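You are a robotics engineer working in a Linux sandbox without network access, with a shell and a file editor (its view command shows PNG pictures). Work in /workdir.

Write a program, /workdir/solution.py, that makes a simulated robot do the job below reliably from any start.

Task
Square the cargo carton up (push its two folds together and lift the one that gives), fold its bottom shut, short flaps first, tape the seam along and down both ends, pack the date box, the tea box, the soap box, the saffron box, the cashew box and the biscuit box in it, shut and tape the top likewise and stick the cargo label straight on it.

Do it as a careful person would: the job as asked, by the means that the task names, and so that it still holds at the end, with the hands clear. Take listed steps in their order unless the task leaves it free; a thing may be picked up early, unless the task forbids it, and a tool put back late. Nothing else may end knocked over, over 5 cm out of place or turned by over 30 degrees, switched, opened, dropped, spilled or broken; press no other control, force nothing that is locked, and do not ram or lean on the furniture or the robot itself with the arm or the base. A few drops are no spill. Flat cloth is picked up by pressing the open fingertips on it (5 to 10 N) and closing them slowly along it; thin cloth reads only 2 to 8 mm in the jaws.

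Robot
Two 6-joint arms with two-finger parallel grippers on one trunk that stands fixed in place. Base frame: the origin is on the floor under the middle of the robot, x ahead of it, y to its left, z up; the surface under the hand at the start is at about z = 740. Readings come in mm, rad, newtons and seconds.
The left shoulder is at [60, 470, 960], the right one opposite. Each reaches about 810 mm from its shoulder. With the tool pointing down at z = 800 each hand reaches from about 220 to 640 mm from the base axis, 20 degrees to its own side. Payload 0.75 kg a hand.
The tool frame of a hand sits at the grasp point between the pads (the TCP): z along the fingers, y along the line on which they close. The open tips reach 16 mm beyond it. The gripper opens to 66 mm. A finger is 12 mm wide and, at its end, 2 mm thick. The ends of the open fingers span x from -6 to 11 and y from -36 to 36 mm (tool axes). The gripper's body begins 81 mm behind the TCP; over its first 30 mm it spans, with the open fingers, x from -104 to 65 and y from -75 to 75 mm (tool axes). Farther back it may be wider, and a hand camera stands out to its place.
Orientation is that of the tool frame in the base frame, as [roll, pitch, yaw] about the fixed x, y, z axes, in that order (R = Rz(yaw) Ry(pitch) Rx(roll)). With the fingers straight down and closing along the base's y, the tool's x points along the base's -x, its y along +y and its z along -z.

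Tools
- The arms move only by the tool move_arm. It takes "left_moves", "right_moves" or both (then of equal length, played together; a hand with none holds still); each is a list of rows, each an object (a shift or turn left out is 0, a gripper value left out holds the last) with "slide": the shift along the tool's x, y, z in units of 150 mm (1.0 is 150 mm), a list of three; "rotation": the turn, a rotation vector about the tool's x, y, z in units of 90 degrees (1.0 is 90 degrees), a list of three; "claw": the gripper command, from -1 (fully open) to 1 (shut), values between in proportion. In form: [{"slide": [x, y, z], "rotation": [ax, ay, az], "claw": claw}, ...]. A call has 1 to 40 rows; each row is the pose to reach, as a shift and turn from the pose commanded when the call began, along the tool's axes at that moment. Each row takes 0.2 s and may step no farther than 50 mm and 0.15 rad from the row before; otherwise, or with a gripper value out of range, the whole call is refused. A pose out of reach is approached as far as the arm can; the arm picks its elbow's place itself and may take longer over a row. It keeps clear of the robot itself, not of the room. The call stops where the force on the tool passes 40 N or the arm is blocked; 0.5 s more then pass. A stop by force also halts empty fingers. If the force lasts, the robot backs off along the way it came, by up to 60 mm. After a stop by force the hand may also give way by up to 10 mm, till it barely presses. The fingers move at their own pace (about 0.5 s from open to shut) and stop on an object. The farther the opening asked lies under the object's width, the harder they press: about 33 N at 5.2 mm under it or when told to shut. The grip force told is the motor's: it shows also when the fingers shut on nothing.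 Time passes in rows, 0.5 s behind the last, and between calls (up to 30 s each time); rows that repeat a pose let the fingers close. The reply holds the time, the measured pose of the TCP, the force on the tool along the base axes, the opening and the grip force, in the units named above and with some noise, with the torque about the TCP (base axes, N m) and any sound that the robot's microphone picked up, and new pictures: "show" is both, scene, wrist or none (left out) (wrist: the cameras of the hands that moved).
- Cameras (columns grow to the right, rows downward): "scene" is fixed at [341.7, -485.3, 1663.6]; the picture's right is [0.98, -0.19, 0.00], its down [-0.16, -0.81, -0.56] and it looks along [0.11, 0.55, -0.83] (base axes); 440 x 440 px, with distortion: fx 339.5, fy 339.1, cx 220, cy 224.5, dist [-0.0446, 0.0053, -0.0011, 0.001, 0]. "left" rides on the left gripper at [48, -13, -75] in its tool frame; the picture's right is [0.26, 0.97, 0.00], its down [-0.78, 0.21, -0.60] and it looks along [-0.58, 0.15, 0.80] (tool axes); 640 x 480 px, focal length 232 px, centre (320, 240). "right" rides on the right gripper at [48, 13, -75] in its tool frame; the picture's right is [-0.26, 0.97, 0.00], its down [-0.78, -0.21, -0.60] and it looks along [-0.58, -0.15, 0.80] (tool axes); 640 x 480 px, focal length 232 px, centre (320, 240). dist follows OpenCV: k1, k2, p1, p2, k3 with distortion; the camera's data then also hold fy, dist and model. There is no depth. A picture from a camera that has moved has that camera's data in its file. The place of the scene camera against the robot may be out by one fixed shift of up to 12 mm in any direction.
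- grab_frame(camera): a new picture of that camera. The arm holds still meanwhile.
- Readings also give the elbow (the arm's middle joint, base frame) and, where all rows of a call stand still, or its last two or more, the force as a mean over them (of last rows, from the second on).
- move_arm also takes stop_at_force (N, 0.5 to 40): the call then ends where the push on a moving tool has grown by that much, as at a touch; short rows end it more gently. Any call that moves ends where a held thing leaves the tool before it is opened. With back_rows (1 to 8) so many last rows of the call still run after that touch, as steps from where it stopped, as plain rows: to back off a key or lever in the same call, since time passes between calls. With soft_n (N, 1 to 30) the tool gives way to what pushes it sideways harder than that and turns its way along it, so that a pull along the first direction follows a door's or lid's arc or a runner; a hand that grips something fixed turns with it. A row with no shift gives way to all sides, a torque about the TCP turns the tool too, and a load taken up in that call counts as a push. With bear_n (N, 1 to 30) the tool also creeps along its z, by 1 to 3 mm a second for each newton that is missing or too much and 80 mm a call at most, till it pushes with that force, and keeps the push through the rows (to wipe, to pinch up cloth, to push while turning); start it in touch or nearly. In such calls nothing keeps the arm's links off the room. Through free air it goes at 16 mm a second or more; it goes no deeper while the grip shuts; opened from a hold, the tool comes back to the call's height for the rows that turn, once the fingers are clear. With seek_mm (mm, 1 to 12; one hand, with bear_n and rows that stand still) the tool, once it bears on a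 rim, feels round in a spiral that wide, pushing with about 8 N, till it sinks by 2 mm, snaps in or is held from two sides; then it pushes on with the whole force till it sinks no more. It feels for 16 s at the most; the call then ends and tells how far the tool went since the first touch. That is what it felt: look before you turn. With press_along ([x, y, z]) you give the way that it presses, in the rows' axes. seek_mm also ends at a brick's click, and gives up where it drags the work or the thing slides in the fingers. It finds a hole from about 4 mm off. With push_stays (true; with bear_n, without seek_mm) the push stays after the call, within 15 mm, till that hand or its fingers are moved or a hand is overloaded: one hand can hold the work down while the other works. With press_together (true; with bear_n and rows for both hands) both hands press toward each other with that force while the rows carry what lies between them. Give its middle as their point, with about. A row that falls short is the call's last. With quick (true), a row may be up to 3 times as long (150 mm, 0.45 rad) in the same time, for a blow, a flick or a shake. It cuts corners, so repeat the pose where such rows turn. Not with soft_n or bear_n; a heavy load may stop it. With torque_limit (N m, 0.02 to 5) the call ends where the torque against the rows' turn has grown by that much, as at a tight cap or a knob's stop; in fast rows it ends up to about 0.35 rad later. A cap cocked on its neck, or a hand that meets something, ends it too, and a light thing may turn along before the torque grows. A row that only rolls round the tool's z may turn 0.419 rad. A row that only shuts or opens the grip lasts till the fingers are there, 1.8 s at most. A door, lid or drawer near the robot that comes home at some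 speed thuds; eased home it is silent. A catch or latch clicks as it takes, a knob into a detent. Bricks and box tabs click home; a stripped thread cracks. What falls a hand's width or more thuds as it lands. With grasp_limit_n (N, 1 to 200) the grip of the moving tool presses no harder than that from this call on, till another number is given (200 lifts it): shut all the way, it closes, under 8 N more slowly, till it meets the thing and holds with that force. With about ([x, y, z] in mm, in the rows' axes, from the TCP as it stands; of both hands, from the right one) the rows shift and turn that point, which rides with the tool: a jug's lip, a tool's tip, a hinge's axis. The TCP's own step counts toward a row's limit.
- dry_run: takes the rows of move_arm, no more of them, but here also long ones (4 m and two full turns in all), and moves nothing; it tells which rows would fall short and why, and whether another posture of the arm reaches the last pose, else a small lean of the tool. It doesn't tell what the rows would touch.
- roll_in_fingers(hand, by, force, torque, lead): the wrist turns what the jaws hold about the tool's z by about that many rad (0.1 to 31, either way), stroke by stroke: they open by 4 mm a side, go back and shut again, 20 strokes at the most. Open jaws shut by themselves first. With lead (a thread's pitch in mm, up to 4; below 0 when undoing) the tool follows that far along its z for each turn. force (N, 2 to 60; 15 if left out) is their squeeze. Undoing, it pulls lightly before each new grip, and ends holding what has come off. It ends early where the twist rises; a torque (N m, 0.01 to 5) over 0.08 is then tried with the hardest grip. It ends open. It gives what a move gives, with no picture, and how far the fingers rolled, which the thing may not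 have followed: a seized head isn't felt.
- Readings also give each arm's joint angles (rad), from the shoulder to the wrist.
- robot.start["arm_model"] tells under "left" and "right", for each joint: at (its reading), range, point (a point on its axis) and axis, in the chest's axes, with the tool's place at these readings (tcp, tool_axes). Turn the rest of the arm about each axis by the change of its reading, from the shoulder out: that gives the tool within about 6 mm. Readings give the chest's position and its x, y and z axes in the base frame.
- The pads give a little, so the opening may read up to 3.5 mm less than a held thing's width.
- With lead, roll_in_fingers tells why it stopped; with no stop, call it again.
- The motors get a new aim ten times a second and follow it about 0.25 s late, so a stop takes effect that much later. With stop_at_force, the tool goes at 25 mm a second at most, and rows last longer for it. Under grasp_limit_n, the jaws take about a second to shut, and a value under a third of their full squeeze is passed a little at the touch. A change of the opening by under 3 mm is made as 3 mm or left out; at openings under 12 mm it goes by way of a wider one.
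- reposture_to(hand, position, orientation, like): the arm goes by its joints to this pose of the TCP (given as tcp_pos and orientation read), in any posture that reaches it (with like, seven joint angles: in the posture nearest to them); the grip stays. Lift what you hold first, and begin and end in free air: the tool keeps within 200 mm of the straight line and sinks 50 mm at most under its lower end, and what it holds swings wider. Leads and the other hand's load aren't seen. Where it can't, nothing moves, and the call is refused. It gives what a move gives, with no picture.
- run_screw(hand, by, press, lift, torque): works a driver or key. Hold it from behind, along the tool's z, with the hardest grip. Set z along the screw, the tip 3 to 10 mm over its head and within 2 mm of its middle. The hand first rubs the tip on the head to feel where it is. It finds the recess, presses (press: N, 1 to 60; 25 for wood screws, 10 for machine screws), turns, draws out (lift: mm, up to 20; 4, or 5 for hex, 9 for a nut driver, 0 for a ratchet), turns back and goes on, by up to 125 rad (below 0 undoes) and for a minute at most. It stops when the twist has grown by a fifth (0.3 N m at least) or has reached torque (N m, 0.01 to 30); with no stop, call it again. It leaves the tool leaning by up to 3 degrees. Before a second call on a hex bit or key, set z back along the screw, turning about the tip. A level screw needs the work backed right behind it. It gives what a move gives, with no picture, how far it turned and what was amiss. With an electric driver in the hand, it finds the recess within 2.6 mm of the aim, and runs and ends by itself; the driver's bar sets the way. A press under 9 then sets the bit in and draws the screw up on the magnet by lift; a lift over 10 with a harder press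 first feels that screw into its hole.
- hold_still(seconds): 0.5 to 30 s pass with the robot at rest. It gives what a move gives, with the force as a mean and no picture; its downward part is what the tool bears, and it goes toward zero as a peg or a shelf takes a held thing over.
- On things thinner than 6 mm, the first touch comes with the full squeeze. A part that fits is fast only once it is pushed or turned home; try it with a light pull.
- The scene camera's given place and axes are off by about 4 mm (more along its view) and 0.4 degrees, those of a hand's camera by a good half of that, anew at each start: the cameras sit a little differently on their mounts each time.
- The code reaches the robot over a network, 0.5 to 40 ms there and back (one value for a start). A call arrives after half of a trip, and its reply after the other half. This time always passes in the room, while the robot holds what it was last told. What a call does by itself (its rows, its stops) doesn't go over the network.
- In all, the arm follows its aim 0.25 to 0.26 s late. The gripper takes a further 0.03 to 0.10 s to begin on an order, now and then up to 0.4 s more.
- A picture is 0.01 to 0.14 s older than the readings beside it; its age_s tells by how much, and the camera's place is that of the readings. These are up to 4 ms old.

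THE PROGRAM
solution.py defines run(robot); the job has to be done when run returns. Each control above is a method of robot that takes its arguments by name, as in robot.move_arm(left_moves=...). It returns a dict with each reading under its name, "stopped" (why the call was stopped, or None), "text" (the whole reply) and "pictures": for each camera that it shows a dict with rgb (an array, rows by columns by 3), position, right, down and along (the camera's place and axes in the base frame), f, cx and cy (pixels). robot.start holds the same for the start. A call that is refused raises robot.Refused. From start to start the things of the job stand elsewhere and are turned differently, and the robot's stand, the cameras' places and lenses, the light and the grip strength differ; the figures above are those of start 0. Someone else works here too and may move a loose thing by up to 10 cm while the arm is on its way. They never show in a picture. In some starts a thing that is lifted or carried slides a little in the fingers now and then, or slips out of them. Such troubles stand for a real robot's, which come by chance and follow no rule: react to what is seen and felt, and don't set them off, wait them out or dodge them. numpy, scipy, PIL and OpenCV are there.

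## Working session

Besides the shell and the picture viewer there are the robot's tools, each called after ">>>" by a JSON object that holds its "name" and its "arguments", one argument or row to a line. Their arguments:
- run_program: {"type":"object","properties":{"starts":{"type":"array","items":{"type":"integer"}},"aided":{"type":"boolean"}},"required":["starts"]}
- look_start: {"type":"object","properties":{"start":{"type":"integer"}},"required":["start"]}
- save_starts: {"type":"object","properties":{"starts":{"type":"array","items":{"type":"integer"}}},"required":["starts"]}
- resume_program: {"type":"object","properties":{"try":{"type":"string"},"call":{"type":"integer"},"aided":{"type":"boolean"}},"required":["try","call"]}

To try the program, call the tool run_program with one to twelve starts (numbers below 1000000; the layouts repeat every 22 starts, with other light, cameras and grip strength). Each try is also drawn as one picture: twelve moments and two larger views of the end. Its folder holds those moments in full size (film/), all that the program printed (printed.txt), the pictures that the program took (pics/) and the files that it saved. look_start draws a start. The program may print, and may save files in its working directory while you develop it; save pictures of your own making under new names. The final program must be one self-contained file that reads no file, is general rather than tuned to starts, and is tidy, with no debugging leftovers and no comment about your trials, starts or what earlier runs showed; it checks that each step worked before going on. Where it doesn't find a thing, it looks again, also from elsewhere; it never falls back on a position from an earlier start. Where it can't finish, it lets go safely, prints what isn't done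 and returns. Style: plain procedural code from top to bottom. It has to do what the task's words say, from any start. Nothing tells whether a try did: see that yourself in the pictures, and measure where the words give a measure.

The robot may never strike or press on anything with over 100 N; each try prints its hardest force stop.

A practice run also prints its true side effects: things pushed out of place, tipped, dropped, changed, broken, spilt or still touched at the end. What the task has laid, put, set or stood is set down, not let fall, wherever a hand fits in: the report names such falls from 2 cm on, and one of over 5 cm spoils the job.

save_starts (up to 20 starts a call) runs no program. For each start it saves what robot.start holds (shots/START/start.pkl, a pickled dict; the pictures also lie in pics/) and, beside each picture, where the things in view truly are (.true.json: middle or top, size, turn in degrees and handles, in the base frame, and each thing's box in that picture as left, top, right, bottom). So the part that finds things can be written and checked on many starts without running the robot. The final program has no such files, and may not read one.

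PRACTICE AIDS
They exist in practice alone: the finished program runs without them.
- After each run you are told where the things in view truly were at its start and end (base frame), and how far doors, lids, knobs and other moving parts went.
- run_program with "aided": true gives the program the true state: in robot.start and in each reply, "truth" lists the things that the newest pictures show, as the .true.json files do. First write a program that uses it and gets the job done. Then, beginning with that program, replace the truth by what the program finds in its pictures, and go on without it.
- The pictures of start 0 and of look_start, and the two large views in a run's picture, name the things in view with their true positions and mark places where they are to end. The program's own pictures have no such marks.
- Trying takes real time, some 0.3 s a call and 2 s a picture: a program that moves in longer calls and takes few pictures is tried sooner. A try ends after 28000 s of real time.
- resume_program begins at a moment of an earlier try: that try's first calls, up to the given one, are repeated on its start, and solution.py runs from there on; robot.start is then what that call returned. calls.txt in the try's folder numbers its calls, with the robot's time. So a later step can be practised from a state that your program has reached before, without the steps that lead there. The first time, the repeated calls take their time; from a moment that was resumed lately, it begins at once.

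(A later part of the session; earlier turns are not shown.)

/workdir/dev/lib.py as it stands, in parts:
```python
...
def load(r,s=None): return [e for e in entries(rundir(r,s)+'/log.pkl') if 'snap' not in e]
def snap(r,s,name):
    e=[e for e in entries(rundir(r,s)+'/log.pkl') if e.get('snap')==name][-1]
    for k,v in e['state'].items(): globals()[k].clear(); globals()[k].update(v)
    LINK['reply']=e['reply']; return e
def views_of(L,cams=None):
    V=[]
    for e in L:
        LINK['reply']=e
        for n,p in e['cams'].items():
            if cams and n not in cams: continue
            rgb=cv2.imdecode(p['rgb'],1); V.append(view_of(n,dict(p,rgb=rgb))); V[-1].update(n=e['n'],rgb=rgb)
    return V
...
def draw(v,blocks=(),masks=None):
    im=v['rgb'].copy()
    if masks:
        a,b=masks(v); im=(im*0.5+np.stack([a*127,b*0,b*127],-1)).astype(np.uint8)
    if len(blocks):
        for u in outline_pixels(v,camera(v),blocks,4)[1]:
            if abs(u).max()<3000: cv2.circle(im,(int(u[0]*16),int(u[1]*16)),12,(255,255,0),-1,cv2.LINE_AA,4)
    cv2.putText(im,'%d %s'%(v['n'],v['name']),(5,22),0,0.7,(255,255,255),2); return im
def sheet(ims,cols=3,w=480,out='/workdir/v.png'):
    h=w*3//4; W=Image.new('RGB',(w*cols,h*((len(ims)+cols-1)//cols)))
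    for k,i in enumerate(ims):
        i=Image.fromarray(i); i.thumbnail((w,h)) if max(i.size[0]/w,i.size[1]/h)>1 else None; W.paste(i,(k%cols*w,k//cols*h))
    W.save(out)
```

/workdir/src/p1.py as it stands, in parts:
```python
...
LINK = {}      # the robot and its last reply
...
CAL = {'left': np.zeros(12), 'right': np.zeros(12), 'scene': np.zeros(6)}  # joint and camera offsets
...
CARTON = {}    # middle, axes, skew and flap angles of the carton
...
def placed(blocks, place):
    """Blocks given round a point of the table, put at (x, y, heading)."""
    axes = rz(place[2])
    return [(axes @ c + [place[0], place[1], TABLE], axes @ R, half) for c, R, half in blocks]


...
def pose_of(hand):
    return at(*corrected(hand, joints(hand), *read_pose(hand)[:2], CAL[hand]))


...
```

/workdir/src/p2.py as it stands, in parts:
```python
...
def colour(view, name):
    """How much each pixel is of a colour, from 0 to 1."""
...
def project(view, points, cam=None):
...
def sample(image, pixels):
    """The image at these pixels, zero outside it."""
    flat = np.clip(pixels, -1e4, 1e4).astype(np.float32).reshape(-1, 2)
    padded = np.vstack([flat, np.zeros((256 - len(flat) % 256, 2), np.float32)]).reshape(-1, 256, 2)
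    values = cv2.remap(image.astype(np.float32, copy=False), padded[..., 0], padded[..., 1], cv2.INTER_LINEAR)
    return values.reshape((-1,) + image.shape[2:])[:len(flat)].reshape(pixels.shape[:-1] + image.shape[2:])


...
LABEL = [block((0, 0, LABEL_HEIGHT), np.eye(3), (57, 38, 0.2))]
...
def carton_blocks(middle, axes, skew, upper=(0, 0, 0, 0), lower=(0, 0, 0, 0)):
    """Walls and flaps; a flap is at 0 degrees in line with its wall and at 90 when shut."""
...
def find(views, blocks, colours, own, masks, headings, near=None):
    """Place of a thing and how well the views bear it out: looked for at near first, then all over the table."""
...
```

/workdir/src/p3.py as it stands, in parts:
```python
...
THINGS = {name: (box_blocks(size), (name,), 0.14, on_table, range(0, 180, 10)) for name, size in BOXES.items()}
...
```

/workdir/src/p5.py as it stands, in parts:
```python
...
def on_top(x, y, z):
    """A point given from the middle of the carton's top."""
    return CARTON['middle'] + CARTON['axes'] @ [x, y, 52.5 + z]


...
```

>>> {"name": "run_program", "arguments": {
  "starts": [1,2,3,4,5,8,9,14],
  "aided": true
}}

```text
start 1: the program ran to its end; ended at 898 s after 405 calls; force stops 0; side effects: none; picture: runs/085_start1/film.png
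truly, at the start (base frame, mm): cargo carton middle [430.0, 120.0, 742.0], turned -99.0 degrees; date box middle [340.0, 359.0, 758.0], turned -89.0 degrees; cargo carton inside top [386.0, 127.0, 828.0], turned -99.0 degrees; tea box middle [338.0, 504.0, 760.0], turned 104.0 degrees; soap box middle [477.0, 490.0, 755.0], turned -65.0 degrees; saffron box middle [623.0, 468.0, 751.0], turned 160.0 degrees; cashew box middle [508.0, 306.0, 759.0], turned 14.0 degrees; biscuit box middle [724.0, 367.0, 757.0], turned -143.0 degrees; cargo label middle [371.0, -295.0, 815.0], turned -60.0 degrees; cargo carton back bottom flap middle [311.0, -34.0, 752.0], turned to 0.0 degrees (shut 90.0, open 0.0); cargo carton right bottom flap middle [310.0, -69.0, 745.0], turned to -0.0 degrees (shut 90.0, open 0.0); cargo carton front bottom flap middle [337.0, 134.0, 742.0], turned to 0.0 degrees (shut 90.0, open 0.0); cargo carton back wall middle [404.0, -48.0, 752.0], turned to 178.0 degrees (shut 90.0, open 0.0); cargo carton left bottom flap middle [346.0, 168.0, 749.0], turned to 0.0 degrees (shut 90.0, open 0.0); cargo carton right wall middle [399.0, -83.0, 745.0], turned to 2.0 degrees (shut 90.0, open 0.0); cargo carton left wall middle [435.0, 155.0, 749.0], turned to 2.0 degrees (shut 90.0, open 0.0)
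truly, at the end (base frame, mm): cargo carton middle [454.0, 32.0, 792.0], turned -33.0 degrees; tea box middle [392.0, 14.0, 767.0], turned 147.0 degrees; cashew box middle [431.0, -110.0, 796.0], turned -32.0 degrees; biscuit box middle [485.0, -29.0, 787.0], turned 150.0 degrees; cargo label middle [371.0, -295.0, 815.0], turned -60.0 degrees; label feeder middle [393.0, -282.0, 777.0], turned -60.0 degrees; cargo carton back top flap middle [378.0, -85.0, 869.0], turned to 52.6 degrees (shut 90.0, open 0.0); cargo carton back wall middle [359.0, -114.0, 792.0], turned to 90.5 degrees (shut 90.0, open 0.0); cargo carton right top flap middle [472.0, -84.0, 841.0], turned to 87.8 degrees (shut 90.0, open 0.0); cargo carton right wall middle [508.0, -108.0, 792.0], turned to 89.5 degrees (shut 90.0, open 0.0)
truly, parts that move: cargo carton back bottom flap turns from 90 (shut) to 0 (open) degrees: 0 at the start, -2.4 to 90.3 on the way, 90 at the end; cargo carton right bottom flap turns from 90 (shut) to 0 (open) degrees: -0 at the start, -0 to 111 on the way, 89.7 at the end; cargo carton front bottom flap turns from 90 (shut) to 0 (open) degrees: 0 at the start, -1.5 to 90.3 on the way, 90 at the end; cargo carton back wall turns from 90 (shut) to 0 (open) degrees: 178 at the start, 45 to 178 on the way, 90.5 at the end; cargo carton left bottom flap turns from 90 (shut) to 0 (open) degrees: 0 at the start, 0 to 110.9 on the way, 89.7 at the end; cargo carton right wall turns from 90 (shut) to 0 (open) degrees: 2 at the start, 2 to 135 on the way, 89.5 at the end; cargo carton left wall turns from 90 (shut) to 0 (open) degrees: 2 at the start, 2 to 109.6 on the way, 89.5 at the end; cargo carton left top flap turns from 90 (shut) to 0 (open) degrees: 0 at the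 start, 0 to 111.1 on the way, 87.8 at the end
Stopped, as the tape gun slipped. Not done: tape2, home, label.

start 2: the program ran to its end; ended at 115 s after 54 calls; force stops 0; side effects: none; picture: runs/085_start2/film.png
truly, at the start (base frame, mm): cargo carton middle [429.0, 113.0, 742.0], turned -90.0 degrees; date box middle [290.0, 384.0, 758.0], turned 61.0 degrees; cargo carton inside top [384.0, 113.0, 828.0], turned -90.0 degrees; tea box middle [294.0, 512.0, 760.0], turned -140.0 degrees; soap box middle [408.0, 487.0, 755.0], turned -170.0 degrees; saffron box middle [554.0, 280.0, 751.0], turned -179.0 degrees; cashew box middle [461.0, 309.0, 759.0], turned 63.0 degrees; biscuit box middle [582.0, 382.0, 757.0], turned -111.0 degrees; cargo label middle [302.0, -287.0, 815.0], turned -119.0 degrees; cargo carton back bottom flap middle [334.0, -56.0, 752.0], turned to 0.0 degrees (shut 90.0, open 0.0); cargo carton front bottom flap middle [335.0, 114.0, 742.0], turned to 0.0 degrees (shut 90.0, open 0.0); cargo carton left bottom flap middle [339.0, 149.0, 749.0], turned to 0.0 degrees (shut 90.0, open 0.0); cargo carton back wall middle [428.0, -57.0, 752.0], turned to 178.0 degrees (shut 90.0, open 0.0); cargo carton left wall middle [429.0, 148.0, 749.0], turned to 2.0 degrees (shut 90.0, open 0.0); cargo carton back top flap middle [522.0, -57.0, 752.0], turned to 0.0 degrees (shut 90.0, open 0.0); cargo carton front top flap middle [523.0, 112.0, 742.0], turned to 0.0 degrees (shut 90.0, open 0.0)
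truly, at the end (base frame, mm): date box middle [290.0, 384.0, 758.0], turned 61.0 degrees; cargo carton inside top [384.0, 113.0, 828.0], turned -90.0 degrees; tea box middle [294.0, 512.0, 760.0], turned -140.0 degrees; soap box middle [408.0, 487.0, 755.0], turned -170.0 degrees; saffron box middle [554.0, 280.0, 751.0], turned -179.0 degrees; biscuit box middle [582.0, 382.0, 757.0], turned -111.0 degrees; cargo label middle [302.0, -287.0, 815.0], turned -119.0 degrees; label feeder middle [325.0, -300.0, 777.0], turned -119.0 degrees; cargo carton left bottom flap middle [339.0, 149.0, 749.0], turned to 0.0 degrees (shut 90.0, open 0.0); cargo carton left wall middle [429.0, 148.0, 749.0], turned to 2.0 degrees (shut 90.0, open 0.0); cargo carton front bottom flap middle [335.0, 114.0, 742.0], turned to 0.0 degrees (shut 90.0, open 0.0); red tape gun middle [634.0, -381.0, 769.0], turned 65.0 degrees; cargo carton right bottom flap middle [338.0, -91.0, 745.0], turned to -0.0 degrees (shut 90.0, open 0.0)
truly, parts that move: cargo carton back bottom flap turns from 90 (shut) to 0 (open) degrees: 0 at the start, 0 to 0 on the way, 0 at the end; cargo carton front bottom flap turns from 90 (shut) to 0 (open) degrees: 0 at the start, 0 to 0 on the way, 0 at the end; cargo carton left bottom flap turns from 90 (shut) to 0 (open) degrees: 0 at the start, 0 to 0 on the way, 0 at the end; cargo carton back wall turns from 90 (shut) to 0 (open) degrees: 178 at the start, 178 to 178 on the way, 178 at the end; cargo carton left wall turns from 90 (shut) to 0 (open) degrees: 2 at the start, 2 to 2 on the way, 2 at the end; cargo carton back top flap turns from 90 (shut) to 0 (open) degrees: 0 at the start, 0 to 0 on the way, 0 at the end; cargo carton front top flap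 turns from 90 (shut) to 0 (open) degrees: 0 at the start, 0 to 0 on the way, 0 at the end; cargo carton left top flap turns from 90 (shut) to 0 (open) degrees: 0 at the start, 0 to 0 on the way, 0 at the end
Stopped, as 'float' object has no attribute 'astype'. Not done: survey, square, stand, shut1, tape1, flip, pack, slide, shut2, tape2, home, label.

start 3: the program ran to its end; ended at 1100 s after 498 calls; force stops 0; side effects: none; picture: runs/085_start3/film.png
truly, at the start (base frame, mm): cargo carton middle [370.0, 135.0, 742.0], turned -90.0 degrees; date box middle [521.0, 504.0, 758.0], turned 2.0 degrees; cargo carton inside top [325.0, 135.0, 828.0], turned -90.0 degrees; tea box middle [239.0, 525.0, 760.0], turned 174.0 degrees; soap box middle [248.0, 326.0, 755.0], turned -170.0 degrees; saffron box middle [358.0, 539.0, 751.0], turned 24.0 degrees; cashew box middle [583.0, 352.0, 759.0], turned -19.0 degrees; biscuit box middle [385.0, 344.0, 757.0], turned 34.0 degrees; cargo label middle [270.0, -265.0, 815.0], turned -90.0 degrees; cargo carton back bottom flap middle [276.0, -35.0, 752.0], turned to 0.0 degrees (shut 90.0, open 0.0); cargo carton back wall middle [370.0, -35.0, 752.0], turned to 178.0 degrees (shut 90.0, open 0.0); cargo carton right bottom flap middle [280.0, -70.0, 745.0], turned to -0.0 degrees (shut 90.0, open 0.0); cargo carton right wall middle [370.0, -70.0, 745.0], turned to 2.0 degrees (shut 90.0, open 0.0); cargo carton front bottom flap middle [276.0, 135.0, 742.0], turned to 0.0 degrees (shut 90.0, open 0.0); cargo carton left bottom flap middle [280.0, 170.0, 749.0], turned to 0.0 degrees (shut 90.0, open 0.0); cargo carton back top flap middle [464.0, -35.0, 752.0], turned to 0.0 degrees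 (shut 90.0, open 0.0)
truly, at the end (base frame, mm): cargo label middle [381.0, -76.0, 845.0], turned 58.0 degrees; label feeder middle [296.0, -265.0, 777.0], turned -90.0 degrees; red tape gun middle [521.0, -380.0, 769.0], turned 82.0 degrees; cargo carton back wall middle [360.0, -118.0, 792.0], turned to 90.6 degrees (shut 90.0, open 0.0); cargo carton back top flap middle [384.0, -83.0, 843.0], turned to 90.2 degrees (shut 90.0, open 0.0); cargo carton right top flap middle [473.0, -90.0, 839.0], turned to 90.0 degrees (shut 90.0, open 0.0); cargo carton right wall middle [509.0, -114.0, 792.0], turned to 89.4 degrees (shut 90.0, open 0.0)
truly, parts that move: cargo carton back bottom flap turns from 90 (shut) to 0 (open) degrees: 0 at the start, -2.6 to 90.3 on the way, 90 at the end; cargo carton back wall turns from 90 (shut) to 0 (open) degrees: 178 at the start, 45 to 178 on the way, 90.6 at the end; cargo carton right bottom flap turns from 90 (shut) to 0 (open) degrees: -0 at the start, -0 to 111.7 on the way, 89.7 at the end; cargo carton right wall turns from 90 (shut) to 0 (open) degrees: 2 at the start, 2 to 135 on the way, 89.4 at the end; cargo carton front bottom flap turns from 90 (shut) to 0 (open) degrees: 0 at the start, -1.3 to 90.3 on the way, 90 at the end; cargo carton left bottom flap turns from 90 (shut) to 0 (open) degrees: 0 at the start, 0 to 109.1 on the way, 89.7 at the end; cargo carton back top flap turns from 90 (shut) to 0 (open) degrees: 0 at the start, -1.9 to 90.3 on the way, 90.2 at the end; cargo carton left wall turns from 90 (shut) to 0 (open) degrees: 2 at the start, 2 to 135 on the way, 89.4 at the end
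The carton is packed, taped and labelled.

start 4: the program ran to its end; ended at 1056 s after 476 calls; force stops 0; side effects: none; picture: runs/085_start4/film.png
truly, at the start (base frame, mm): cargo carton middle [420.0, 135.0, 742.0], turned -90.0 degrees; date box middle [324.0, 538.0, 758.0], turned -164.0 degrees; cargo carton inside top [375.0, 135.0, 828.0], turned -90.0 degrees; tea box middle [292.0, 448.0, 760.0], turned 0.0 degrees; soap box middle [536.0, 332.0, 755.0], turned 65.0 degrees; saffron box middle [446.0, 390.0, 751.0], turned 57.0 degrees; cashew box middle [449.0, 533.0, 759.0], turned -35.0 degrees; biscuit box middle [617.0, 482.0, 757.0], turned -31.0 degrees; cargo label middle [320.0, -265.0, 815.0], turned -90.0 degrees; cargo carton back bottom flap middle [326.0, -35.0, 752.0], turned to 0.0 degrees (shut 90.0, open 0.0); cargo carton front bottom flap middle [326.0, 135.0, 742.0], turned to 0.0 degrees (shut 90.0, open 0.0); cargo carton left bottom flap middle [330.0, 170.0, 749.0], turned to 0.0 degrees (shut 90.0, open 0.0); cargo carton back wall middle [420.0, -35.0, 752.0], turned to 178.0 degrees (shut 90.0, open 0.0); cargo carton left wall middle [420.0, 170.0, 749.0], turned to 2.0 degrees (shut 90.0, open 0.0); cargo carton back top flap middle [514.0, -35.0, 752.0], turned to 0.0 degrees (shut 90.0, open 0.0); cargo carton front top flap middle [514.0, 135.0, 742.0], turned to 0.0 degrees (shut 90.0, open 0.0)
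truly, at the end (base frame, mm): cargo carton middle [450.0, 32.0, 792.0], turned -32.0 degrees; cargo label middle [378.0, -74.0, 845.0], turned 59.0 degrees; label feeder middle [346.0, -265.0, 777.0], turned -90.0 degrees; red tape gun middle [555.0, -369.0, 769.0], turned 78.0 degrees; cargo carton back wall middle [359.0, -115.0, 792.0], turned to 90.6 degrees (shut 90.0, open 0.0); cargo carton back top flap middle [382.0, -79.0, 843.0], turned to 90.3 degrees (shut 90.0, open 0.0); cargo carton right top flap middle [471.0, -84.0, 839.0], turned to 90.0 degrees (shut 90.0, open 0.0)
truly, parts that move: cargo carton back bottom flap turns from 90 (shut) to 0 (open) degrees: 0 at the start, -2.6 to 90.3 on the way, 90 at the end; cargo carton front bottom flap turns from 90 (shut) to 0 (open) degrees: 0 at the start, -1.5 to 90.3 on the way, 90 at the end; cargo carton left bottom flap turns from 90 (shut) to 0 (open) degrees: 0 at the start, 0 to 112.6 on the way, 89.7 at the end; cargo carton back wall turns from 90 (shut) to 0 (open) degrees: 178 at the start, 45 to 178 on the way, 90.6 at the end; cargo carton left wall turns from 90 (shut) to 0 (open) degrees: 2 at the start, 2 to 108.3 on the way, 89.4 at the end; cargo carton back top flap turns from 90 (shut) to 0 (open) degrees: 0 at the start, -2.1 to 90.3 on the way, 90.3 at the end; cargo carton front top flap turns from 90 (shut) to 0 (open) degrees: 0 at the start, 0 to 90.3 on the way, 90.2 at the end; cargo carton left top flap turns from 90 (shut) to 0 (open) degrees: 0 at the start, 0 to 110.3 on the way, 90 at the end
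The carton is packed, taped and labelled.

start 5: the program ran to its end; ended at 630 s after 278 calls; force stops 0; side effects: none; picture: runs/085_start5/film.png
truly, at the start (base frame, mm): cargo carton middle [391.0, 111.0, 742.0], turned -79.0 degrees; date box middle [371.0, 381.0, 758.0], turned -1.0 degrees; cargo carton inside top [348.0, 103.0, 828.0], turned -79.0 degrees; tea box middle [385.0, 488.0, 760.0], turned -61.0 degrees; soap box middle [492.0, 331.0, 755.0], turned 116.0 degrees; saffron box middle [520.0, 480.0, 751.0], turned 95.0 degrees; cashew box middle [629.0, 329.0, 759.0], turned -159.0 degrees; biscuit box middle [660.0, 454.0, 757.0], turned 52.0 degrees; cargo label middle [411.0, -323.0, 815.0], turned -65.0 degrees; cargo carton front bottom flap middle [299.0, 93.0, 742.0], turned to 0.0 degrees (shut 90.0, open 0.0); cargo carton left bottom flap middle [296.0, 128.0, 749.0], turned to 0.0 degrees (shut 90.0, open 0.0); cargo carton back bottom flap middle [333.0, -74.0, 752.0], turned to 0.0 degrees (shut 90.0, open 0.0); cargo carton left wall middle [384.0, 146.0, 749.0], turned to 2.0 degrees (shut 90.0, open 0.0); cargo carton right bottom flap middle [343.0, -107.0, 745.0], turned to -0.0 degrees (shut 90.0, open 0.0); cargo carton back wall middle [425.0, -55.0, 752.0], turned to 178.0 degrees (shut 90.0, open 0.0); cargo carton left top flap middle [473.0, 163.0, 749.0], turned to 0.0 degrees (shut 90.0, open 0.0)
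truly, at the end (base frame, mm): cargo carton middle [339.0, -110.0, 876.0], turned -33.0 degrees; date box middle [371.0, 381.0, 758.0], turned -1.0 degrees; cargo carton inside top [386.0, -37.0, 921.0], turned -33.0 degrees; tea box middle [385.0, 488.0, 760.0], turned -61.0 degrees; soap box middle [492.0, 331.0, 755.0], turned 116.0 degrees; saffron box middle [520.0, 480.0, 751.0], turned 95.0 degrees; cashew box middle [629.0, 329.0, 759.0], turned -159.0 degrees; biscuit box middle [660.0, 454.0, 757.0], turned 52.0 degrees; cargo label middle [411.0, -323.0, 815.0], turned -65.0 degrees; label feeder middle [434.0, -312.0, 777.0], turned -65.0 degrees; cargo carton front bottom flap middle [362.0, -74.0, 927.0], turned to 90.2 degrees (shut 90.0, open 0.0); cargo carton right bottom flap middle [456.0, -81.0, 923.0], turned to 90.0 degrees (shut 90.0, open 0.0); cargo carton front top flap middle [339.0, -110.0, 783.0], turned to 0.3 degrees (shut 90.0, open 0.0); cargo carton right wall middle [491.0, -105.0, 876.0], turned to 87.8 degrees (shut 90.0, open 0.0); cargo carton left wall middle [287.0, 27.0, 876.0], turned to 87.8 degrees (shut 90.0, open 0.0); cargo carton left bottom flap middle [322.0, 2.0, 923.0], turned to 90.0 degrees (shut 90.0, open 0.0)
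truly, parts that move: cargo carton front bottom flap turns from 90 (shut) to 0 (open) degrees: 0 at the start, -1.5 to 90.3 on the way, 90.2 at the end; cargo carton left bottom flap turns from 90 (shut) to 0 (open) degrees: 0 at the start, 0 to 114.6 on the way, 90 at the end; cargo carton back bottom flap turns from 90 (shut) to 0 (open) degrees: 0 at the start, -2.6 to 90.3 on the way, 90.3 at the end; cargo carton left wall turns from 90 (shut) to 0 (open) degrees: 2 at the start, 2 to 108.1 on the way, 87.8 at the end; cargo carton right bottom flap turns from 90 (shut) to 0 (open) degrees: -0 at the start, -0 to 111.7 on the way, 90 at the end; cargo carton back wall turns from 90 (shut) to 0 (open) degrees: 178 at the start, 45 to 178 on the way, 92.2 at the end; cargo carton left top flap turns from 90 (shut) to 0 (open) degrees: 0 at the start, 0 to 0 on the way, -0 at the end; cargo carton front top flap turns from 90 (shut) to 0 (open) degrees: 0 at the start, -0.3 to 2.4 on the way, 0.3 at the end
Stopped, as the tape is not all along the seam and down both ends. Not done: tape1, flip, pack, slide, shut2, tape2, home, label.

start 8: the program ran to its end; ended at 1022 s after 452 calls; force stops 0; side effects: none; picture: runs/085_start8/film.png
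truly, at the start (base frame, mm): cargo carton middle [470.0, 135.0, 742.0], turned -90.0 degrees; date box middle [332.0, 373.0, 758.0], turned -104.0 degrees; cargo carton inside top [425.0, 135.0, 828.0], turned -90.0 degrees; tea box middle [381.0, 504.0, 760.0], turned -41.0 degrees; soap box middle [436.0, 312.0, 755.0], turned -176.0 degrees; saffron box middle [507.0, 466.0, 751.0], turned -133.0 degrees; cashew box middle [668.0, 293.0, 759.0], turned -91.0 degrees; biscuit box middle [719.0, 415.0, 757.0], turned 42.0 degrees; cargo label middle [370.0, -265.0, 815.0], turned -90.0 degrees; cargo carton back bottom flap middle [376.0, -35.0, 752.0], turned to 0.0 degrees (shut 90.0, open 0.0); cargo carton back wall middle [470.0, -35.0, 752.0], turned to 178.0 degrees (shut 90.0, open 0.0); cargo carton front bottom flap middle [376.0, 135.0, 742.0], turned to 0.0 degrees (shut 90.0, open 0.0); cargo carton left bottom flap middle [380.0, 170.0, 749.0], turned to 0.0 degrees (shut 90.0, open 0.0); cargo carton left wall middle [470.0, 170.0, 749.0], turned to 2.0 degrees (shut 90.0, open 0.0); label feeder middle [396.0, -265.0, 777.0], turned -90.0 degrees; cargo carton back top flap middle [564.0, -35.0, 752.0], turned to 0.0 degrees (shut 90.0, open 0.0)
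truly, at the end (base frame, mm): cargo carton middle [449.0, 31.0, 792.0], turned -33.0 degrees; cargo label middle [376.0, -74.0, 845.0], turned 58.0 degrees; label feeder middle [396.0, -265.0, 777.0], turned -90.0 degrees; cargo carton back wall middle [355.0, -115.0, 792.0], turned to 90.5 degrees (shut 90.0, open 0.0); cargo carton back top flap middle [378.0, -79.0, 843.0], turned to 90.2 degrees (shut 90.0, open 0.0); red tape gun middle [622.0, -382.0, 769.0], turned 80.0 degrees; cargo carton right top flap middle [467.0, -85.0, 839.0], turned to 90.0 degrees (shut 90.0, open 0.0); cargo carton right wall middle [504.0, -109.0, 792.0], turned to 89.5 degrees (shut 90.0, open 0.0)
truly, parts that move: cargo carton back bottom flap turns from 90 (shut) to 0 (open) degrees: 0 at the start, -2.6 to 90.3 on the way, 90 at the end; cargo carton back wall turns from 90 (shut) to 0 (open) degrees: 178 at the start, 45 to 178 on the way, 90.5 at the end; cargo carton front bottom flap turns from 90 (shut) to 0 (open) degrees: 0 at the start, -1.5 to 90.3 on the way, 90 at the end; cargo carton left bottom flap turns from 90 (shut) to 0 (open) degrees: 0 at the start, 0 to 112.1 on the way, 89.7 at the end; cargo carton left wall turns from 90 (shut) to 0 (open) degrees: 2 at the start, 2 to 108.4 on the way, 89.5 at the end; cargo carton back top flap turns from 90 (shut) to 0 (open) degrees: 0 at the start, -1.5 to 90.3 on the way, 90.2 at the end; cargo carton left top flap turns from 90 (shut) to 0 (open) degrees: 0 at the start, 0 to 111.2 on the way, 90 at the end; cargo carton front top flap turns from 90 (shut) to 0 (open) degrees: 0 at the start, -2 to 90.3 on the way, 90.2 at the end
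The carton is packed, taped and labelled.

start 9: the program ran to its end; ended at 1065 s after 487 calls; force stops 1, the hardest at 45 N; side effects: none; picture: runs/085_start9/film.png
truly, at the start (base frame, mm): cargo carton middle [470.0, 135.0, 742.0], turned -90.0 degrees; date box middle [371.0, 329.0, 758.0], turned -19.0 degrees; cargo carton inside top [425.0, 135.0, 828.0], turned -90.0 degrees; tea box middle [377.0, 463.0, 760.0], turned 9.0 degrees; soap box middle [562.0, 521.0, 755.0], turned 177.0 degrees; saffron box middle [665.0, 215.0, 751.0], turned 65.0 degrees; cashew box middle [525.0, 334.0, 759.0], turned -3.0 degrees; biscuit box middle [581.0, 437.0, 757.0], turned 15.0 degrees; cargo label middle [370.0, -265.0, 815.0], turned -90.0 degrees; cargo carton back bottom flap middle [376.0, -35.0, 752.0], turned to 0.0 degrees (shut 90.0, open 0.0); cargo carton front bottom flap middle [376.0, 135.0, 742.0], turned to 0.0 degrees (shut 90.0, open 0.0); cargo carton right bottom flap middle [380.0, -70.0, 745.0], turned to -0.0 degrees (shut 90.0, open 0.0); cargo carton left bottom flap middle [380.0, 170.0, 749.0], turned to 0.0 degrees (shut 90.0, open 0.0); cargo carton back wall middle [470.0, -35.0, 752.0], turned to 178.0 degrees (shut 90.0, open 0.0); cargo carton right wall middle [470.0, -70.0, 745.0], turned to 2.0 degrees (shut 90.0, open 0.0); cargo carton left wall middle [470.0, 170.0, 749.0], turned to 2.0 degrees (shut 90.0, open 0.0)
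truly, at the end (base frame, mm): cargo label middle [372.0, -83.0, 845.0], turned 59.0 degrees; label feeder middle [396.0, -265.0, 777.0], turned -90.0 degrees; cargo carton back wall middle [352.0, -123.0, 792.0], turned to 90.4 degrees (shut 90.0, open 0.0); cargo carton back top flap middle [376.0, -87.0, 843.0], turned to 90.2 degrees (shut 90.0, open 0.0); red tape gun middle [618.0, -379.0, 769.0], turned 81.0 degrees; cargo carton right top flap middle [465.0, -92.0, 839.0], turned to 89.9 degrees (shut 90.0, open 0.0); cargo carton right wall middle [501.0, -115.0, 792.0], turned to 89.6 degrees (shut 90.0, open 0.0)
truly, parts that move: cargo carton back bottom flap turns from 90 (shut) to 0 (open) degrees: 0 at the start, -2.4 to 90.3 on the way, 90 at the end; cargo carton front bottom flap turns from 90 (shut) to 0 (open) degrees: 0 at the start, -1.5 to 90.3 on the way, 90 at the end; cargo carton right bottom flap turns from 90 (shut) to 0 (open) degrees: -0 at the start, -0 to 111.4 on the way, 89.7 at the end; cargo carton left bottom flap turns from 90 (shut) to 0 (open) degrees: 0 at the start, 0 to 112.3 on the way, 89.7 at the end; cargo carton back wall turns from 90 (shut) to 0 (open) degrees: 178 at the start, 45 to 178 on the way, 90.4 at the end; cargo carton right wall turns from 90 (shut) to 0 (open) degrees: 2 at the start, 2 to 135 on the way, 89.6 at the end; cargo carton left wall turns from 90 (shut) to 0 (open) degrees: 2 at the start, 2 to 108.4 on the way, 89.6 at the end; cargo carton left top flap turns from 90 (shut) to 0 (open) degrees: 0 at the start, 0 to 104.7 on the way, 90 at the end
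The carton is packed, taped and labelled.

start 14: the program ran to its end; ended at 1013 s after 458 calls; force stops 0; side effects: none; picture: runs/085_start14/film.png
truly, at the start (base frame, mm): cargo carton middle [513.0, 170.0, 742.0], turned -89.0 degrees; date box middle [296.0, 331.0, 758.0], turned 13.0 degrees; cargo carton inside top [468.0, 170.0, 828.0], turned -89.0 degrees; tea box middle [477.0, 539.0, 760.0], turned -108.0 degrees; soap box middle [312.0, 448.0, 755.0], turned 37.0 degrees; saffron box middle [417.0, 385.0, 751.0], turned -177.0 degrees; cashew box middle [555.0, 346.0, 759.0], turned 10.0 degrees; biscuit box middle [633.0, 425.0, 757.0], turned 176.0 degrees; cargo label middle [312.0, -309.0, 815.0], turned -67.0 degrees; cargo carton back bottom flap middle [421.0, -1.0, 752.0], turned to 0.0 degrees (shut 90.0, open 0.0); cargo carton front bottom flap middle [419.0, 169.0, 742.0], turned to 0.0 degrees (shut 90.0, open 0.0); cargo carton left bottom flap middle [423.0, 205.0, 749.0], turned to 0.0 degrees (shut 90.0, open 0.0); cargo carton back wall middle [515.0, 1.0, 752.0], turned to 178.0 degrees (shut 90.0, open 0.0); cargo carton left wall middle [513.0, 206.0, 749.0], turned to 2.0 degrees (shut 90.0, open 0.0); label feeder middle [336.0, -298.0, 777.0], turned -67.0 degrees; cargo carton back top flap middle [609.0, 2.0, 752.0], turned to 0.0 degrees (shut 90.0, open 0.0)
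truly, at the end (base frame, mm): cargo carton middle [447.0, 36.0, 792.0], turned -32.0 degrees; cargo label middle [376.0, -73.0, 845.0], turned 58.0 degrees; label feeder middle [336.0, -298.0, 777.0], turned -67.0 degrees; red tape gun middle [532.0, -331.0, 769.0], turned 74.0 degrees; cargo carton back wall middle [355.0, -111.0, 792.0], turned to 90.4 degrees (shut 90.0, open 0.0); cargo carton back top flap middle [378.0, -75.0, 843.0], turned to 90.3 degrees (shut 90.0, open 0.0); cargo carton right top flap middle [467.0, -80.0, 839.0], turned to 90.0 degrees (shut 90.0, open 0.0); cargo carton right wall middle [504.0, -103.0, 792.0], turned to 89.6 degrees (shut 90.0, open 0.0)
truly, parts that move: cargo carton back bottom flap turns from 90 (shut) to 0 (open) degrees: 0 at the start, -2.6 to 90.3 on the way, 90 at the end; cargo carton front bottom flap turns from 90 (shut) to 0 (open) degrees: 0 at the start, -1.4 to 90.3 on the way, 90 at the end; cargo carton left bottom flap turns from 90 (shut) to 0 (open) degrees: 0 at the start, 0 to 110.7 on the way, 89.7 at the end; cargo carton back wall turns from 90 (shut) to 0 (open) degrees: 178 at the start, 45 to 178 on the way, 90.4 at the end; cargo carton left wall turns from 90 (shut) to 0 (open) degrees: 2 at the start, 2 to 110.2 on the way, 89.6 at the end; cargo carton back top flap turns from 90 (shut) to 0 (open) degrees: 0 at the start, -2.2 to 90.3 on the way, 90.3 at the end; cargo carton left top flap turns from 90 (shut) to 0 (open) degrees: 0 at the start, -3.8 to 113.6 on the way, 90 at the end; cargo carton front top flap turns from 90 (shut) to 0 (open) degrees: 0 at the start, -1 to 90.3 on the way, 90.2 at the end
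The carton is packed, taped and labelled.
```

```bash
cd /workdir; cat > dev/s.sh <<'E'
#!/bin/bash
# s.sh run : unusual lines of all starts
r=${1:--}; [ $r = - ] && r=$(ls /workdir/runs | sort | tail -1 | cut -c1-3)
for d in $(ls -d /workdir/runs/${r}_* | sort -t t -k3 -n); do echo "## $(basename $d)"; grep -E '!!|NEED|REFUSED|locate|tape False|see_label|^[0-9]+ label|Error|drag [^c]|laid.*(False|t[1-9])' $d/out.txt | grep -v "heard: snap$\|locate carton" | sed 's/; the commanded pose is now the measured one//; s/out of reach, approached as far as the arm can/OOR/; s/the held thing left the tool/LEFT/' | cut -c1-${2:-170}; done
E
chmod +x dev/s.sh; dev/s.sh 085
```

```text
## 085_start1
255 locate soap [471.  496.  115.2] off 1 err [-2.7  3.3  0.2] calls 2
298 locate cashew [534.4 391.7  13.2] off 83 err [-1.3  1.9  0.2] calls 2
319 locate biscuit [717.6 373.4  35.2] off 3 err [-3.   3.7 -1.8] calls 2
397 !! tape_seam/lay_tape/travel:461 stopped in row 27 (right hand): LEFT heard: thud
397 NEED tape_seam/lay_tape/need:1834 the tape gun slipped
## 085_start2
  File "solution.py", line 905, in locate
AttributeError: 'float' object has no attribute 'astype'
## 085_start3
68 locate label [ 264.4 -265.3   -0.1] off inf err [-2.  -2.7 -0.1] calls 21
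69 locate soap [245.8 321.5   3.2] off inf err [ 1.3 -6.9 -6.8] calls 0
139 !! shut_flaps/trap_short_flaps:1261 stopped in row 13 (left hand): LEFT 
148 !! shut_flaps/fold_second_long_flap:1279 stopped in row 7 (left hand): LEFT 
149 !! shut_flaps/fold_second_long_flap:1279 stopped in row 4 (left hand): LEFT 
280 locate soap [243.4 327.2   9.8] off 9 err [-1.  -1.2 -0.2] calls 0
316 locate cashew [577.6 355.3 161.4] off 4 err [-1.9  0.9  0.4] calls 2
325 locate cashew [556.4 271.1 163.9] off 87 err [-3.1 -0.3 -0.1] calls 2
469 !! label_carton/take_label:1674 None right hand OOR: row 6 (row 6: the arm would meet the robot's body; short by 10.0 mm and 0.0 rad)
475 see_label [ 0.6 -0.5 -1.3] 0.95 cargo label [383.0, -81.0, 904.0] y55 t51 (0 ago)
496 label [ 3. 38.  0.] y1.9 0 [844.0, 845.0] 0.95
## 085_start4
50 locate soap [531.3 332.4  65.7] off inf err [-0.5  2.1  0.7] calls 2
331 !! shut_flaps/fold_short_flaps/travel:461 None left hand OOR: row 16 (row 16: the arm can't take that pose from this posture; short by 6.0 mm and 0.035 rad)
376 !! tape_seam/take_gun:1375 stopped in row 4 (right hand): LEFT 
385 locate gun [ 553.1 -464.4   76.8] off 23 err [2.3 2.3 0.8] calls 2
441 !! label_carton/take_label/travel:461 None right hand OOR: row 20 (row 20: the arm can't take that pose from this posture; short by 6.0 mm and 0.035 rad)
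451 see_label [2.2 3.5 0.2] 0.95 cargo label [380.0, -74.0, 902.0] y57 t52 (0 ago)
474 label [ 3. 42.  0.] y0.5 0 [844.0, 845.0] 0.95
## 085_start5
47 locate gun [ 721.7 -437.    82. ] off inf err [ 4.4  7.4 -0. ] calls 0
48 locate saffron [518.5 489.9  96.3] off inf err [-6.9  3.2  1.3] calls 0
48 locate biscuit [658.5 466.5  52.4] off inf err [-6.8  5.8  0.4] calls 0
137 drag gun [ 721.7 -437.    82. ] [ 637.6 -432.2   62. ]
140 locate gun [ 723.2 -439.    83.3] off 3 err [5.9 5.3 1.3] calls 0
146 locate gun [ 664.7 -441.6   72.7] off 31 err [7.4 4.8 0.7] calls 0
146 drag gun [ 664.7 -441.6   72.7] [ 641.9 -449.8   52.7]
149 locate gun [ 664.8 -441.1   72. ] off 1 err [ 7.5  5.3 -0. ] calls 0
155 locate gun [ 668.7 -448.1   68.9] off 31 err [8.4 4.2 0.9] calls 0
155 drag gun [ 668.7 -448.1   68.9] [ 646.8 -453.5   48.9]
158 locate gun [ 667.5 -448.2   69.2] off 1 err [7.2 4.2 1.2] calls 0
164 locate gun [ 668.7 -454.5   61.6] off 25 err [ 8.4  4.9 -0.4] calls 0
166 locate gun [ 669.4 -455.5   62.5] off 2 err [9.1 3.9 0.5] calls 0
210 locate gun [ 664.9 -461.4   63.2] off 7 err [8.6 3.  1.2] calls 0
218 tape False [0.57, 0.0, 0.91, 0.79, 0.17, 0.91, 0.9, 0.84, 0.91, 0.91, 0.63, 0.91, 0.91, 0.3]
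220 locate gun [ 663.5 -464.7   62.9] off 4 err [ 7.2 -0.3  0.9] calls 0
264 locate gun [ 664.8 -468.2   65. ] off 4 err [8.4 3.1 1. ] calls 0
272 tape False [0.63, 0.0, 0.91, 0.84, 0.16, 0.91, 0.91, 0.86, 0.91, 0.91, 0.63, 0.91, 0.91, 0.32]
272 NEED tape_seam/need:1834 the tape is not all along the seam and down both ends
## 085_start8
225 locate tea [386.7 511.6 138.3] off 4 err [ 1.7  7.7 -0.7] calls 0
278 locate cashew [670.6 298.   90.2] off 5 err [-1.4  5.2  1.2] calls 2
297 locate biscuit [721.5 419.9  41.2] off 3 err [-1.5  5.1 -0.8] calls 2
428 see_label [ 3.1  0.  -0. ] 0.95 cargo label [376.0, -78.0, 902.0] y57 t51 (0 ago)
450 label [ 4. 44.  0.] y1.4 0 [844.0, 845.0] 0.95
## 085_start9
232 !! lay_box/lay_box/travel:461 stopped in row 6 (left hand): LEFT heard: thud
233 laid tea False [406. -32. -85.] y-89 t0
235 locate tea [453.7 409.8  -5.8] off 98 err [-5.6 -2.1 -2.8] calls 2
254 locate soap [558.7 532.   -2. ] off 4 err [-6.7 -4.  -0. ] calls 0
261 locate soap [546.8 612.5  -2.6] off 81 err [-8.6  4.5  0.4] calls 0
263 locate soap [545.8 611.5  -2.6] off 1 err [-9.6  3.5  0.4] calls 0
278 drag saffron [666.4 223.1  64.2] [606.4 223.1  94.2]
287 locate saffron [607.1 227.6  80.3] off 15 err [-3.3  3.6  0.3] calls 0
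310 !! pack/take_box:1603 stopped in row 4 (left hand): LEFT 
314 locate cashew [525.5 350.6  -4.6] off 10 err [-4.8  1.6  0.4] calls 0
370 !! shut_flaps/fold_short_flaps:1241 stopped in row 2 (right hand): the force on the tool passed its limit at 45 N (the readings are from after the stop) 
446 locate gun [ 629.  -465.5   81.3] off 7 err [2.6 3.5 0.3] calls 0
463 see_label [-0.4 -4.2 -0.1] 0.95 cargo label [377.0, -86.0, 905.0] y58 t51 (0 ago)
485 label [ 5. 41.  0.] y1.0 0 [844.0, 845.0] 0.95
## 085_start14
54 locate label [ 310.7 -312.    22.6] off inf err [-3.9 -3.1 -0.4] calls 7
192 locate gun [ 522.9 -417.7   73.8] off 6 err [-4.7  1.3 -0.2] calls 0
305 locate biscuit [625.7 428.   -2.2] off 8 err [-9.9  2.9  1.8] calls 0
418 locate gun [ 521.  -423.9   73.5] off 7 err [-4.6  2.  -0.5] calls 0
435 see_label [ -2.3 -14.8   0.5] 0.95 cargo label [390.0, -77.0, 910.0] y57 t52 (0 ago)
456 label [ 1. 44.  0.] y-0.1 0 [844.0, 845.0] 0.95
```

```bash
cd /workdir; python3 dev/v.py 085 1 392 405 gun | cut -c1-200; python3 dev/v.py 085 4 372 380 gun | cut -c1-200;  python3 dev/v.py 085 9 229 235 tea | cut -c1-200; python3 dev/v.py 085 9 366 373 | cut -c1-200; sed -n '/== shut2/,/== tape2/p' runs/085_start9/out.txt | cut -c1-200 | head -4
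```

```text
392 take_gun:1371 R(1 0 0) F(-3 -0 1) g22 C=(455 31 792) y-32 t90 red tape =(631 -363 769) y65 t0 ft=53 lt=88 bt=53 w=90 rt=88 lb=90 bb=90 rb=90
393 take_gun:1375 R(-0 0 -1) F(4 -0 -7) g22 red tape =(630 -363 784) y65 t6
394 take_gun:1376 R(1 -1 -2) F(-0 -0 -7) g22 red tape =(630 -364 902) y65 t14
396 travel:461 L(-1 -1 0) F(-0 -0 1) g66 red tape =(631 -363 905) y65 t14
397 travel:461 R(48 -99 -11) F(0 -0 -2) g0 C=(454 32 792) y-33 t90 red tape =(703 -191 769) y149 t0
398 let_go:1768 L(1 -3 12) F(-0 -1 -1) g66
399 let_go:1769 L(1 -1 11) F(-0 -0 -2) g66
400 travel:461 L(0 -1 2) F(2 0 0) g66
401 travel:461 R(10 2 20) F(0 -1 0) g0
402 let_go:1766 R(-2 1 1) F(-3 1 2) g0
403 let_go:1768 R(-5 -1 -5) F(1 -1 1) g20
404 let_go:1769 R(-4 -0 -4) F(4 0 -1) g20
405 travel:461 R(-0 0 -2) F(2 0 0) g20
372 take_gun:1365 C=(450 33 792) y-32 t90 ft=53 lt=88 red tape =(573 -371 769) y81 t0 w=90 bt=53 rt=88 lb=90 bb=90
373 take_gun:1368 R(-2 2 0) F(-3 1 1) g44
374 take_gun:1369 R(2 0 1) F(-3 1 1) g44
375 take_gun:1371 R(3 1 0) F(0 -1 2) g22 red tape =(574 -371 769) y82 t0
376 take_gun:1375 R(2 2 6) F(-1 1 0) g0 red tape =(573 -372 769) y84 t0
377 take_gun:1376 R(3 2 20) F(-0 1 -2) g0
379 take_gun:1381 R(10 1 24) F(-6 0 7) g0 red tape =(574 -372 769) y84 t0
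380 take_gun:1383 R(13 -0 25) F(2 -0 12) g44 red tape =(563 -369 769) y78 t0
229 take_box:1598 L(-2 1 -1) F(1 1 4) g51 C=(482 5 792) y-93 t90 tea box=(377 464 760) y9 t0 w=88 lb=90
230 take_box:1603 L(-1 0 -0) F(-0 1 -3) g51 tea box=(378 463 780) y9 t0
231 take_box:1603 L(0 -0 -0) F(-1 -0 -3) g51 tea box=(379 464 850) y8 t0
232 travel:461 L(88 307 -52) F(0 0 1) g24 tea box=(454 407 760) y-3 t0 ft=1 fb=90
234 travel:461 L(4 -1 6) F(3 -1 0) g66
366 see_carton:963 C=(442 27 792) y-35 t90 ft=-2 w=88
367 fold_short_flaps:1238 L(1 -0 1) F(0 1 2) g36 R(5 -1 23) F(0 -3 17) g35 rt=-3 lb=90
368 settle:372 R(7 -2 23) F(-0 -7 28) g34 rt=-5
369 settle:372 R(8 -3 22) F(0 -7 36) g34 rt=-6
370 fold_short_flaps:1241 L(-6 5 -4) F(3 -3 -1) g36 R(6 -3 26) F(-5 -3 -1) g36 rt=-0
371 fold_short_flaps:1244 L(1 -1 12) F(0 1 5) g0 R(-3 11 10) F(-7 0 6) g0 C=(442 28 792) y-34 t90 rt=87 lt=90 rb=90
372 trap_short_flaps:1252 L(-3 -2 14) F(1 -3 -2) g44 rt=88 lt=45
373 travel:461 L(0 1 1) F(-0 -0 0) g44
361 == shut2 752 s
366 see fold_short_flaps [402.  -42.9 792.5] 146 skew -2 [-2  2  0 -2] moved 2 err [ 0.5 -1.2  0.5] 1.0 true wall [87.9] tilt 90 fb90 rb90 lb90
370 !! shut_flaps/fold_short_flaps:1241 stopped in row 2 (right hand): the force on the tool passed its limit at 45 N (the readings are from after the stop); the commanded pose is now the measured one
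376 see trap_short_flaps [401.1 -40.9 792.5] 146 skew -2 [48  0 95 -1] moved 2 err [-0.  -0.5  0.5] 0.2 true wall [87.9] tilt 90 bb90 fb90 rb90 lb90 lt45 rt89
```

```bash
cd /workdir; cat > dev/t12.py <<'E'
exec(open('/workdir/dev/lib.py').read())
ims=[np.array(Image.open(sorted(glob.glob('/workdir/runs/085_start1/film/*'))[-1]).convert('RGB'))]
print(sorted(os.listdir('/workdir/runs/085_start1/film')))
L=load('085',5); snap('085',5,'end'); V=views_of([e for e in L if 211<=e['n']<=218]); print([(v['n'],v['name']) for v in V])
v=[v for v in V if v['name']=='right'][0]; im=v['rgb'].copy()
for u in project(v,np.array([on_top(-123.5,y,z) for z in (-12,-22,-32) for y in (-9,0,9)])): cv2.circle(im,tuple(int(x) for x in u),2,(255,255,0),-1)
ims+=[im,draw(v,carton_blocks(**CARTON),lambda v:(colour(v,'tape'),colour(v,'card')))]
L=load('085',2); V=views_of([e for e in L if e['n']>38]); print([(v['n'],v['name']) for v in V]); CAL.update(L[-1]['cal'])
B=placed(LABEL,(302,-287,-29))
ims+=[draw(v,B,white_on_rest) for v in V if v['name']!='left'][:3]
sheet(ims)
E
python3 dev/t12.py; tail -12 runs/085_start2/out.txt | cut -c1-150
```

```text
['00_0s.png', '01_55s.png', '02_128s.png', '03_193s.png', '04_251s.png', '05_417s.png', '06_454s.png', '07_564s.png', '08_644s.png', '09_730s.png', '10_840s.png', '11_898s.png']
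[(212, 'left'), (214, 'right'), (215, 'scene'), (216, 'left'), (217, 'right'), (218, 'scene')]
[(40, 'left'), (42, 'left'), (44, 'right'), (46, 'right'), (47, 'scene')]
                     ~~~~~~~^^^^^^^^^^^^^^^
  File "solution.py", line 905, in locate
    score, place = find(views, *THINGS[name], known if attempt % 2 else place)
                   ~~~~^^^^^^^^^^^^^^^^^^^^^^^^^^^^^^^^^^^^^^^^^^^^^^^^^^^^^^^
  File "solution.py", line 812, in find
    place = search(views, blocks, shade, headings, *area)
  File "solution.py", line 695, in search
    plans.append((sum(sample(shade(view), p) for view, p in zip(views, pixels)) / (seen + 0.3)).astype(np.float32))
                 ^^^^^^^^^^^^^^^^^^^^^^^^^^^^^^^^^^^^^^^^^^^^^^^^^^^^^^^^^^^^^^^^^^^^^^^^^^^^^^^^^^^^^
AttributeError: 'float' object has no attribute 'astype'

54 == end 115 s, cpu 15
```

View /workdir/v.png

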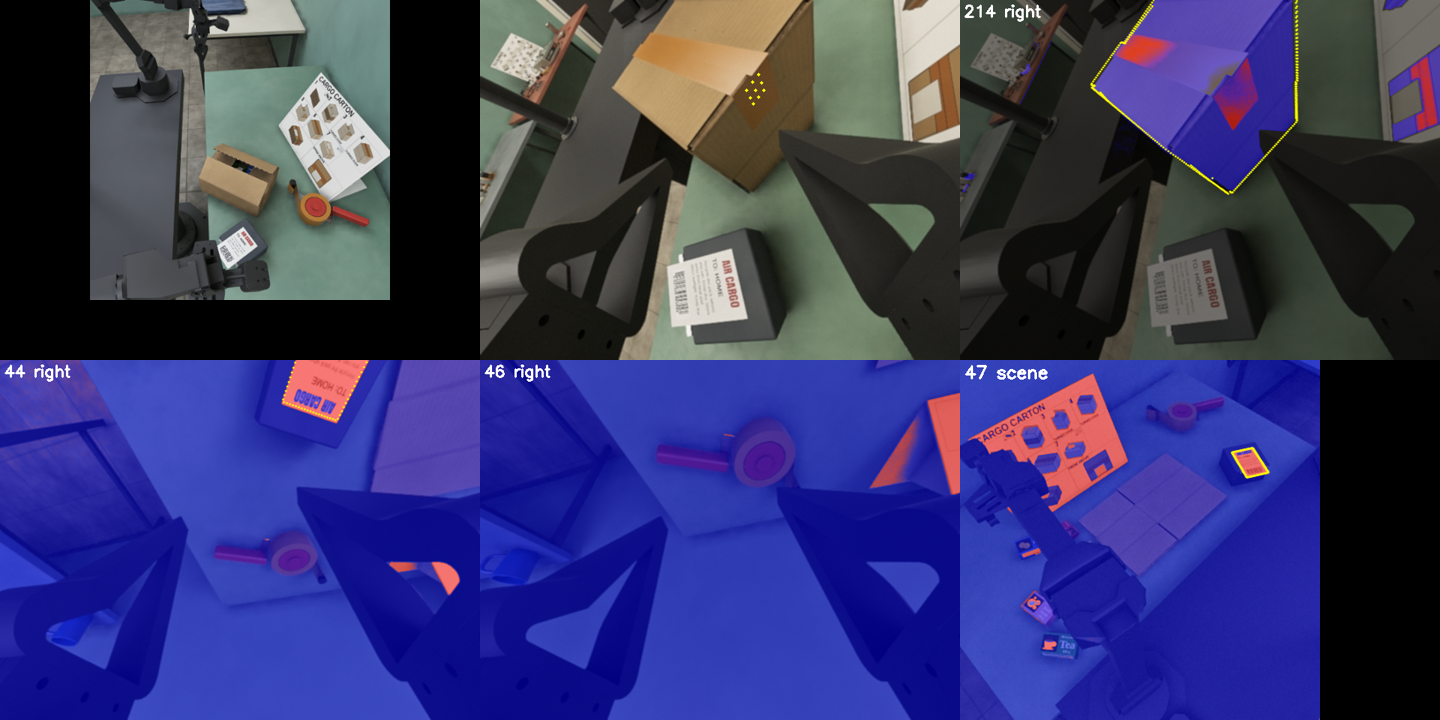

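```bash
cd /workdir; cat > dev/t13.py <<'E'
exec(open('/workdir/dev/lib.py').read())
L=load('085',1); e=[e for e in L if e['n']==397][0]; CAL.update(e['cal']); LINK['reply']=e; p,R,_=pose_of('right'); print(p,(R@e['gun']['axes']).round(2),[x['clock'] for x in L if 392<=x['n']<=397]); print(e['text'][:300])
L=load('085',2); V=views_of([e for e in L if 38<e['n']<48]); CAL.update(L[-1]['cal'])
print(find(V,*THINGS['label']),find(V,*THINGS['label'],np.array([302,-287,0.])),find(V,*THINGS['leaflet']))
for r,s in (('085',5),('085',3),('085',4),('085',8),('085',9),('085',14),('085',1),('084',0),('084',18)):
    L=load(r,s); out=[]
    for e in L:
        if 'tape_holds' in e['tag'] and 'look' in e['tag'] and e['cams']:
            CAL.update(e['cal']); CARTON.update(e['carton']); v=views_of([e])[0]; x=123.5 if v['name']=='left' else -123.5
            f=lambda ys,k:np.median(sample(v[k],project(v,np.array([on_top(x,y,z) for z in (-12,-22,-32) for y in ys]))))
            out.append('%s %.2f/%.2f l%.0f/%.0f'%(v['name'][0],f((-9,0,9),'sat'),f((-55,-45,45,55),'sat'),f((-9,0,9),'light'),f((-55,-45,45,55),'light')))
    print(s,'; '.join(out))
E
python3 dev/t13.py
```

```text
[ 587.  -225.1 1060.8] [[-0.   0.6 -0.8]
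 [-0.  -0.8 -0.6]
 [-1.   0.   0. ]] [852.0, 853.4, 856.1, 856.1, 863.4, 869.4]
clock: 869.4
left_tcp_pos: [314.6, 8.0, 934.4]
left_orientation: [3.103, -0.623, -0.594]
left_wrist_force: [0.0, -0.5, 0.7]
left_moment: [0.0, 0.03, 0.05]
left_finger_gap: 65.8
left_finger_force: 0.0
left_joint angles: [1.176, 0.325, 0.0, 1.689, -0.513, 0.632, -2.229]
left_elbow: [117.9, 329.9, 1225
(np.float32(0.8635872), array([ 304.4, -287.9,  -29.1])) (np.float32(0.8636699), array([ 304.4, -287.9,  -29.1])) (np.float32(0.7203877), array([646.3, 152.5,  -2.1]))
5 l 0.98/0.40 l94/93; r 0.58/0.40 l88/81; l 0.99/0.41 l94/93; r 0.61/0.41 l87/81
3 l 0.97/0.39 l114/112; r 0.62/0.43 l92/78; l 0.90/0.36 l120/97; r 0.68/0.46 l79/66
4 l 0.96/0.40 l89/88; r 0.65/0.40 l102/93; l 0.93/0.41 l81/80; r 0.75/0.45 l91/80
8 l 0.97/0.39 l96/99; r 0.75/0.44 l72/67; l 0.93/0.38 l103/97; r 0.78/0.44 l67/68
9 l 0.99/0.40 l90/90; r 0.72/0.41 l82/77; l 1.01/0.43 l76/78; r 0.78/0.42 l74/74
14 l 0.95/0.39 l96/98; r 0.67/0.43 l92/87; l 0.95/0.41 l87/87; r 0.82/0.46 l85/81
1 l 1.00/0.41 l98/98; r 0.71/0.41 l88/85
0 l 0.98/0.38 l95/93; r 0.75/0.45 l79/76; l 0.99/0.42 l87/88; r 0.79/0.43 l71/69
18 l 0.99/0.39 l95/94; r 0.62/0.45 l87/73; l 0.91/0.39 l81/80; r 0.76/0.45 l78/68
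```

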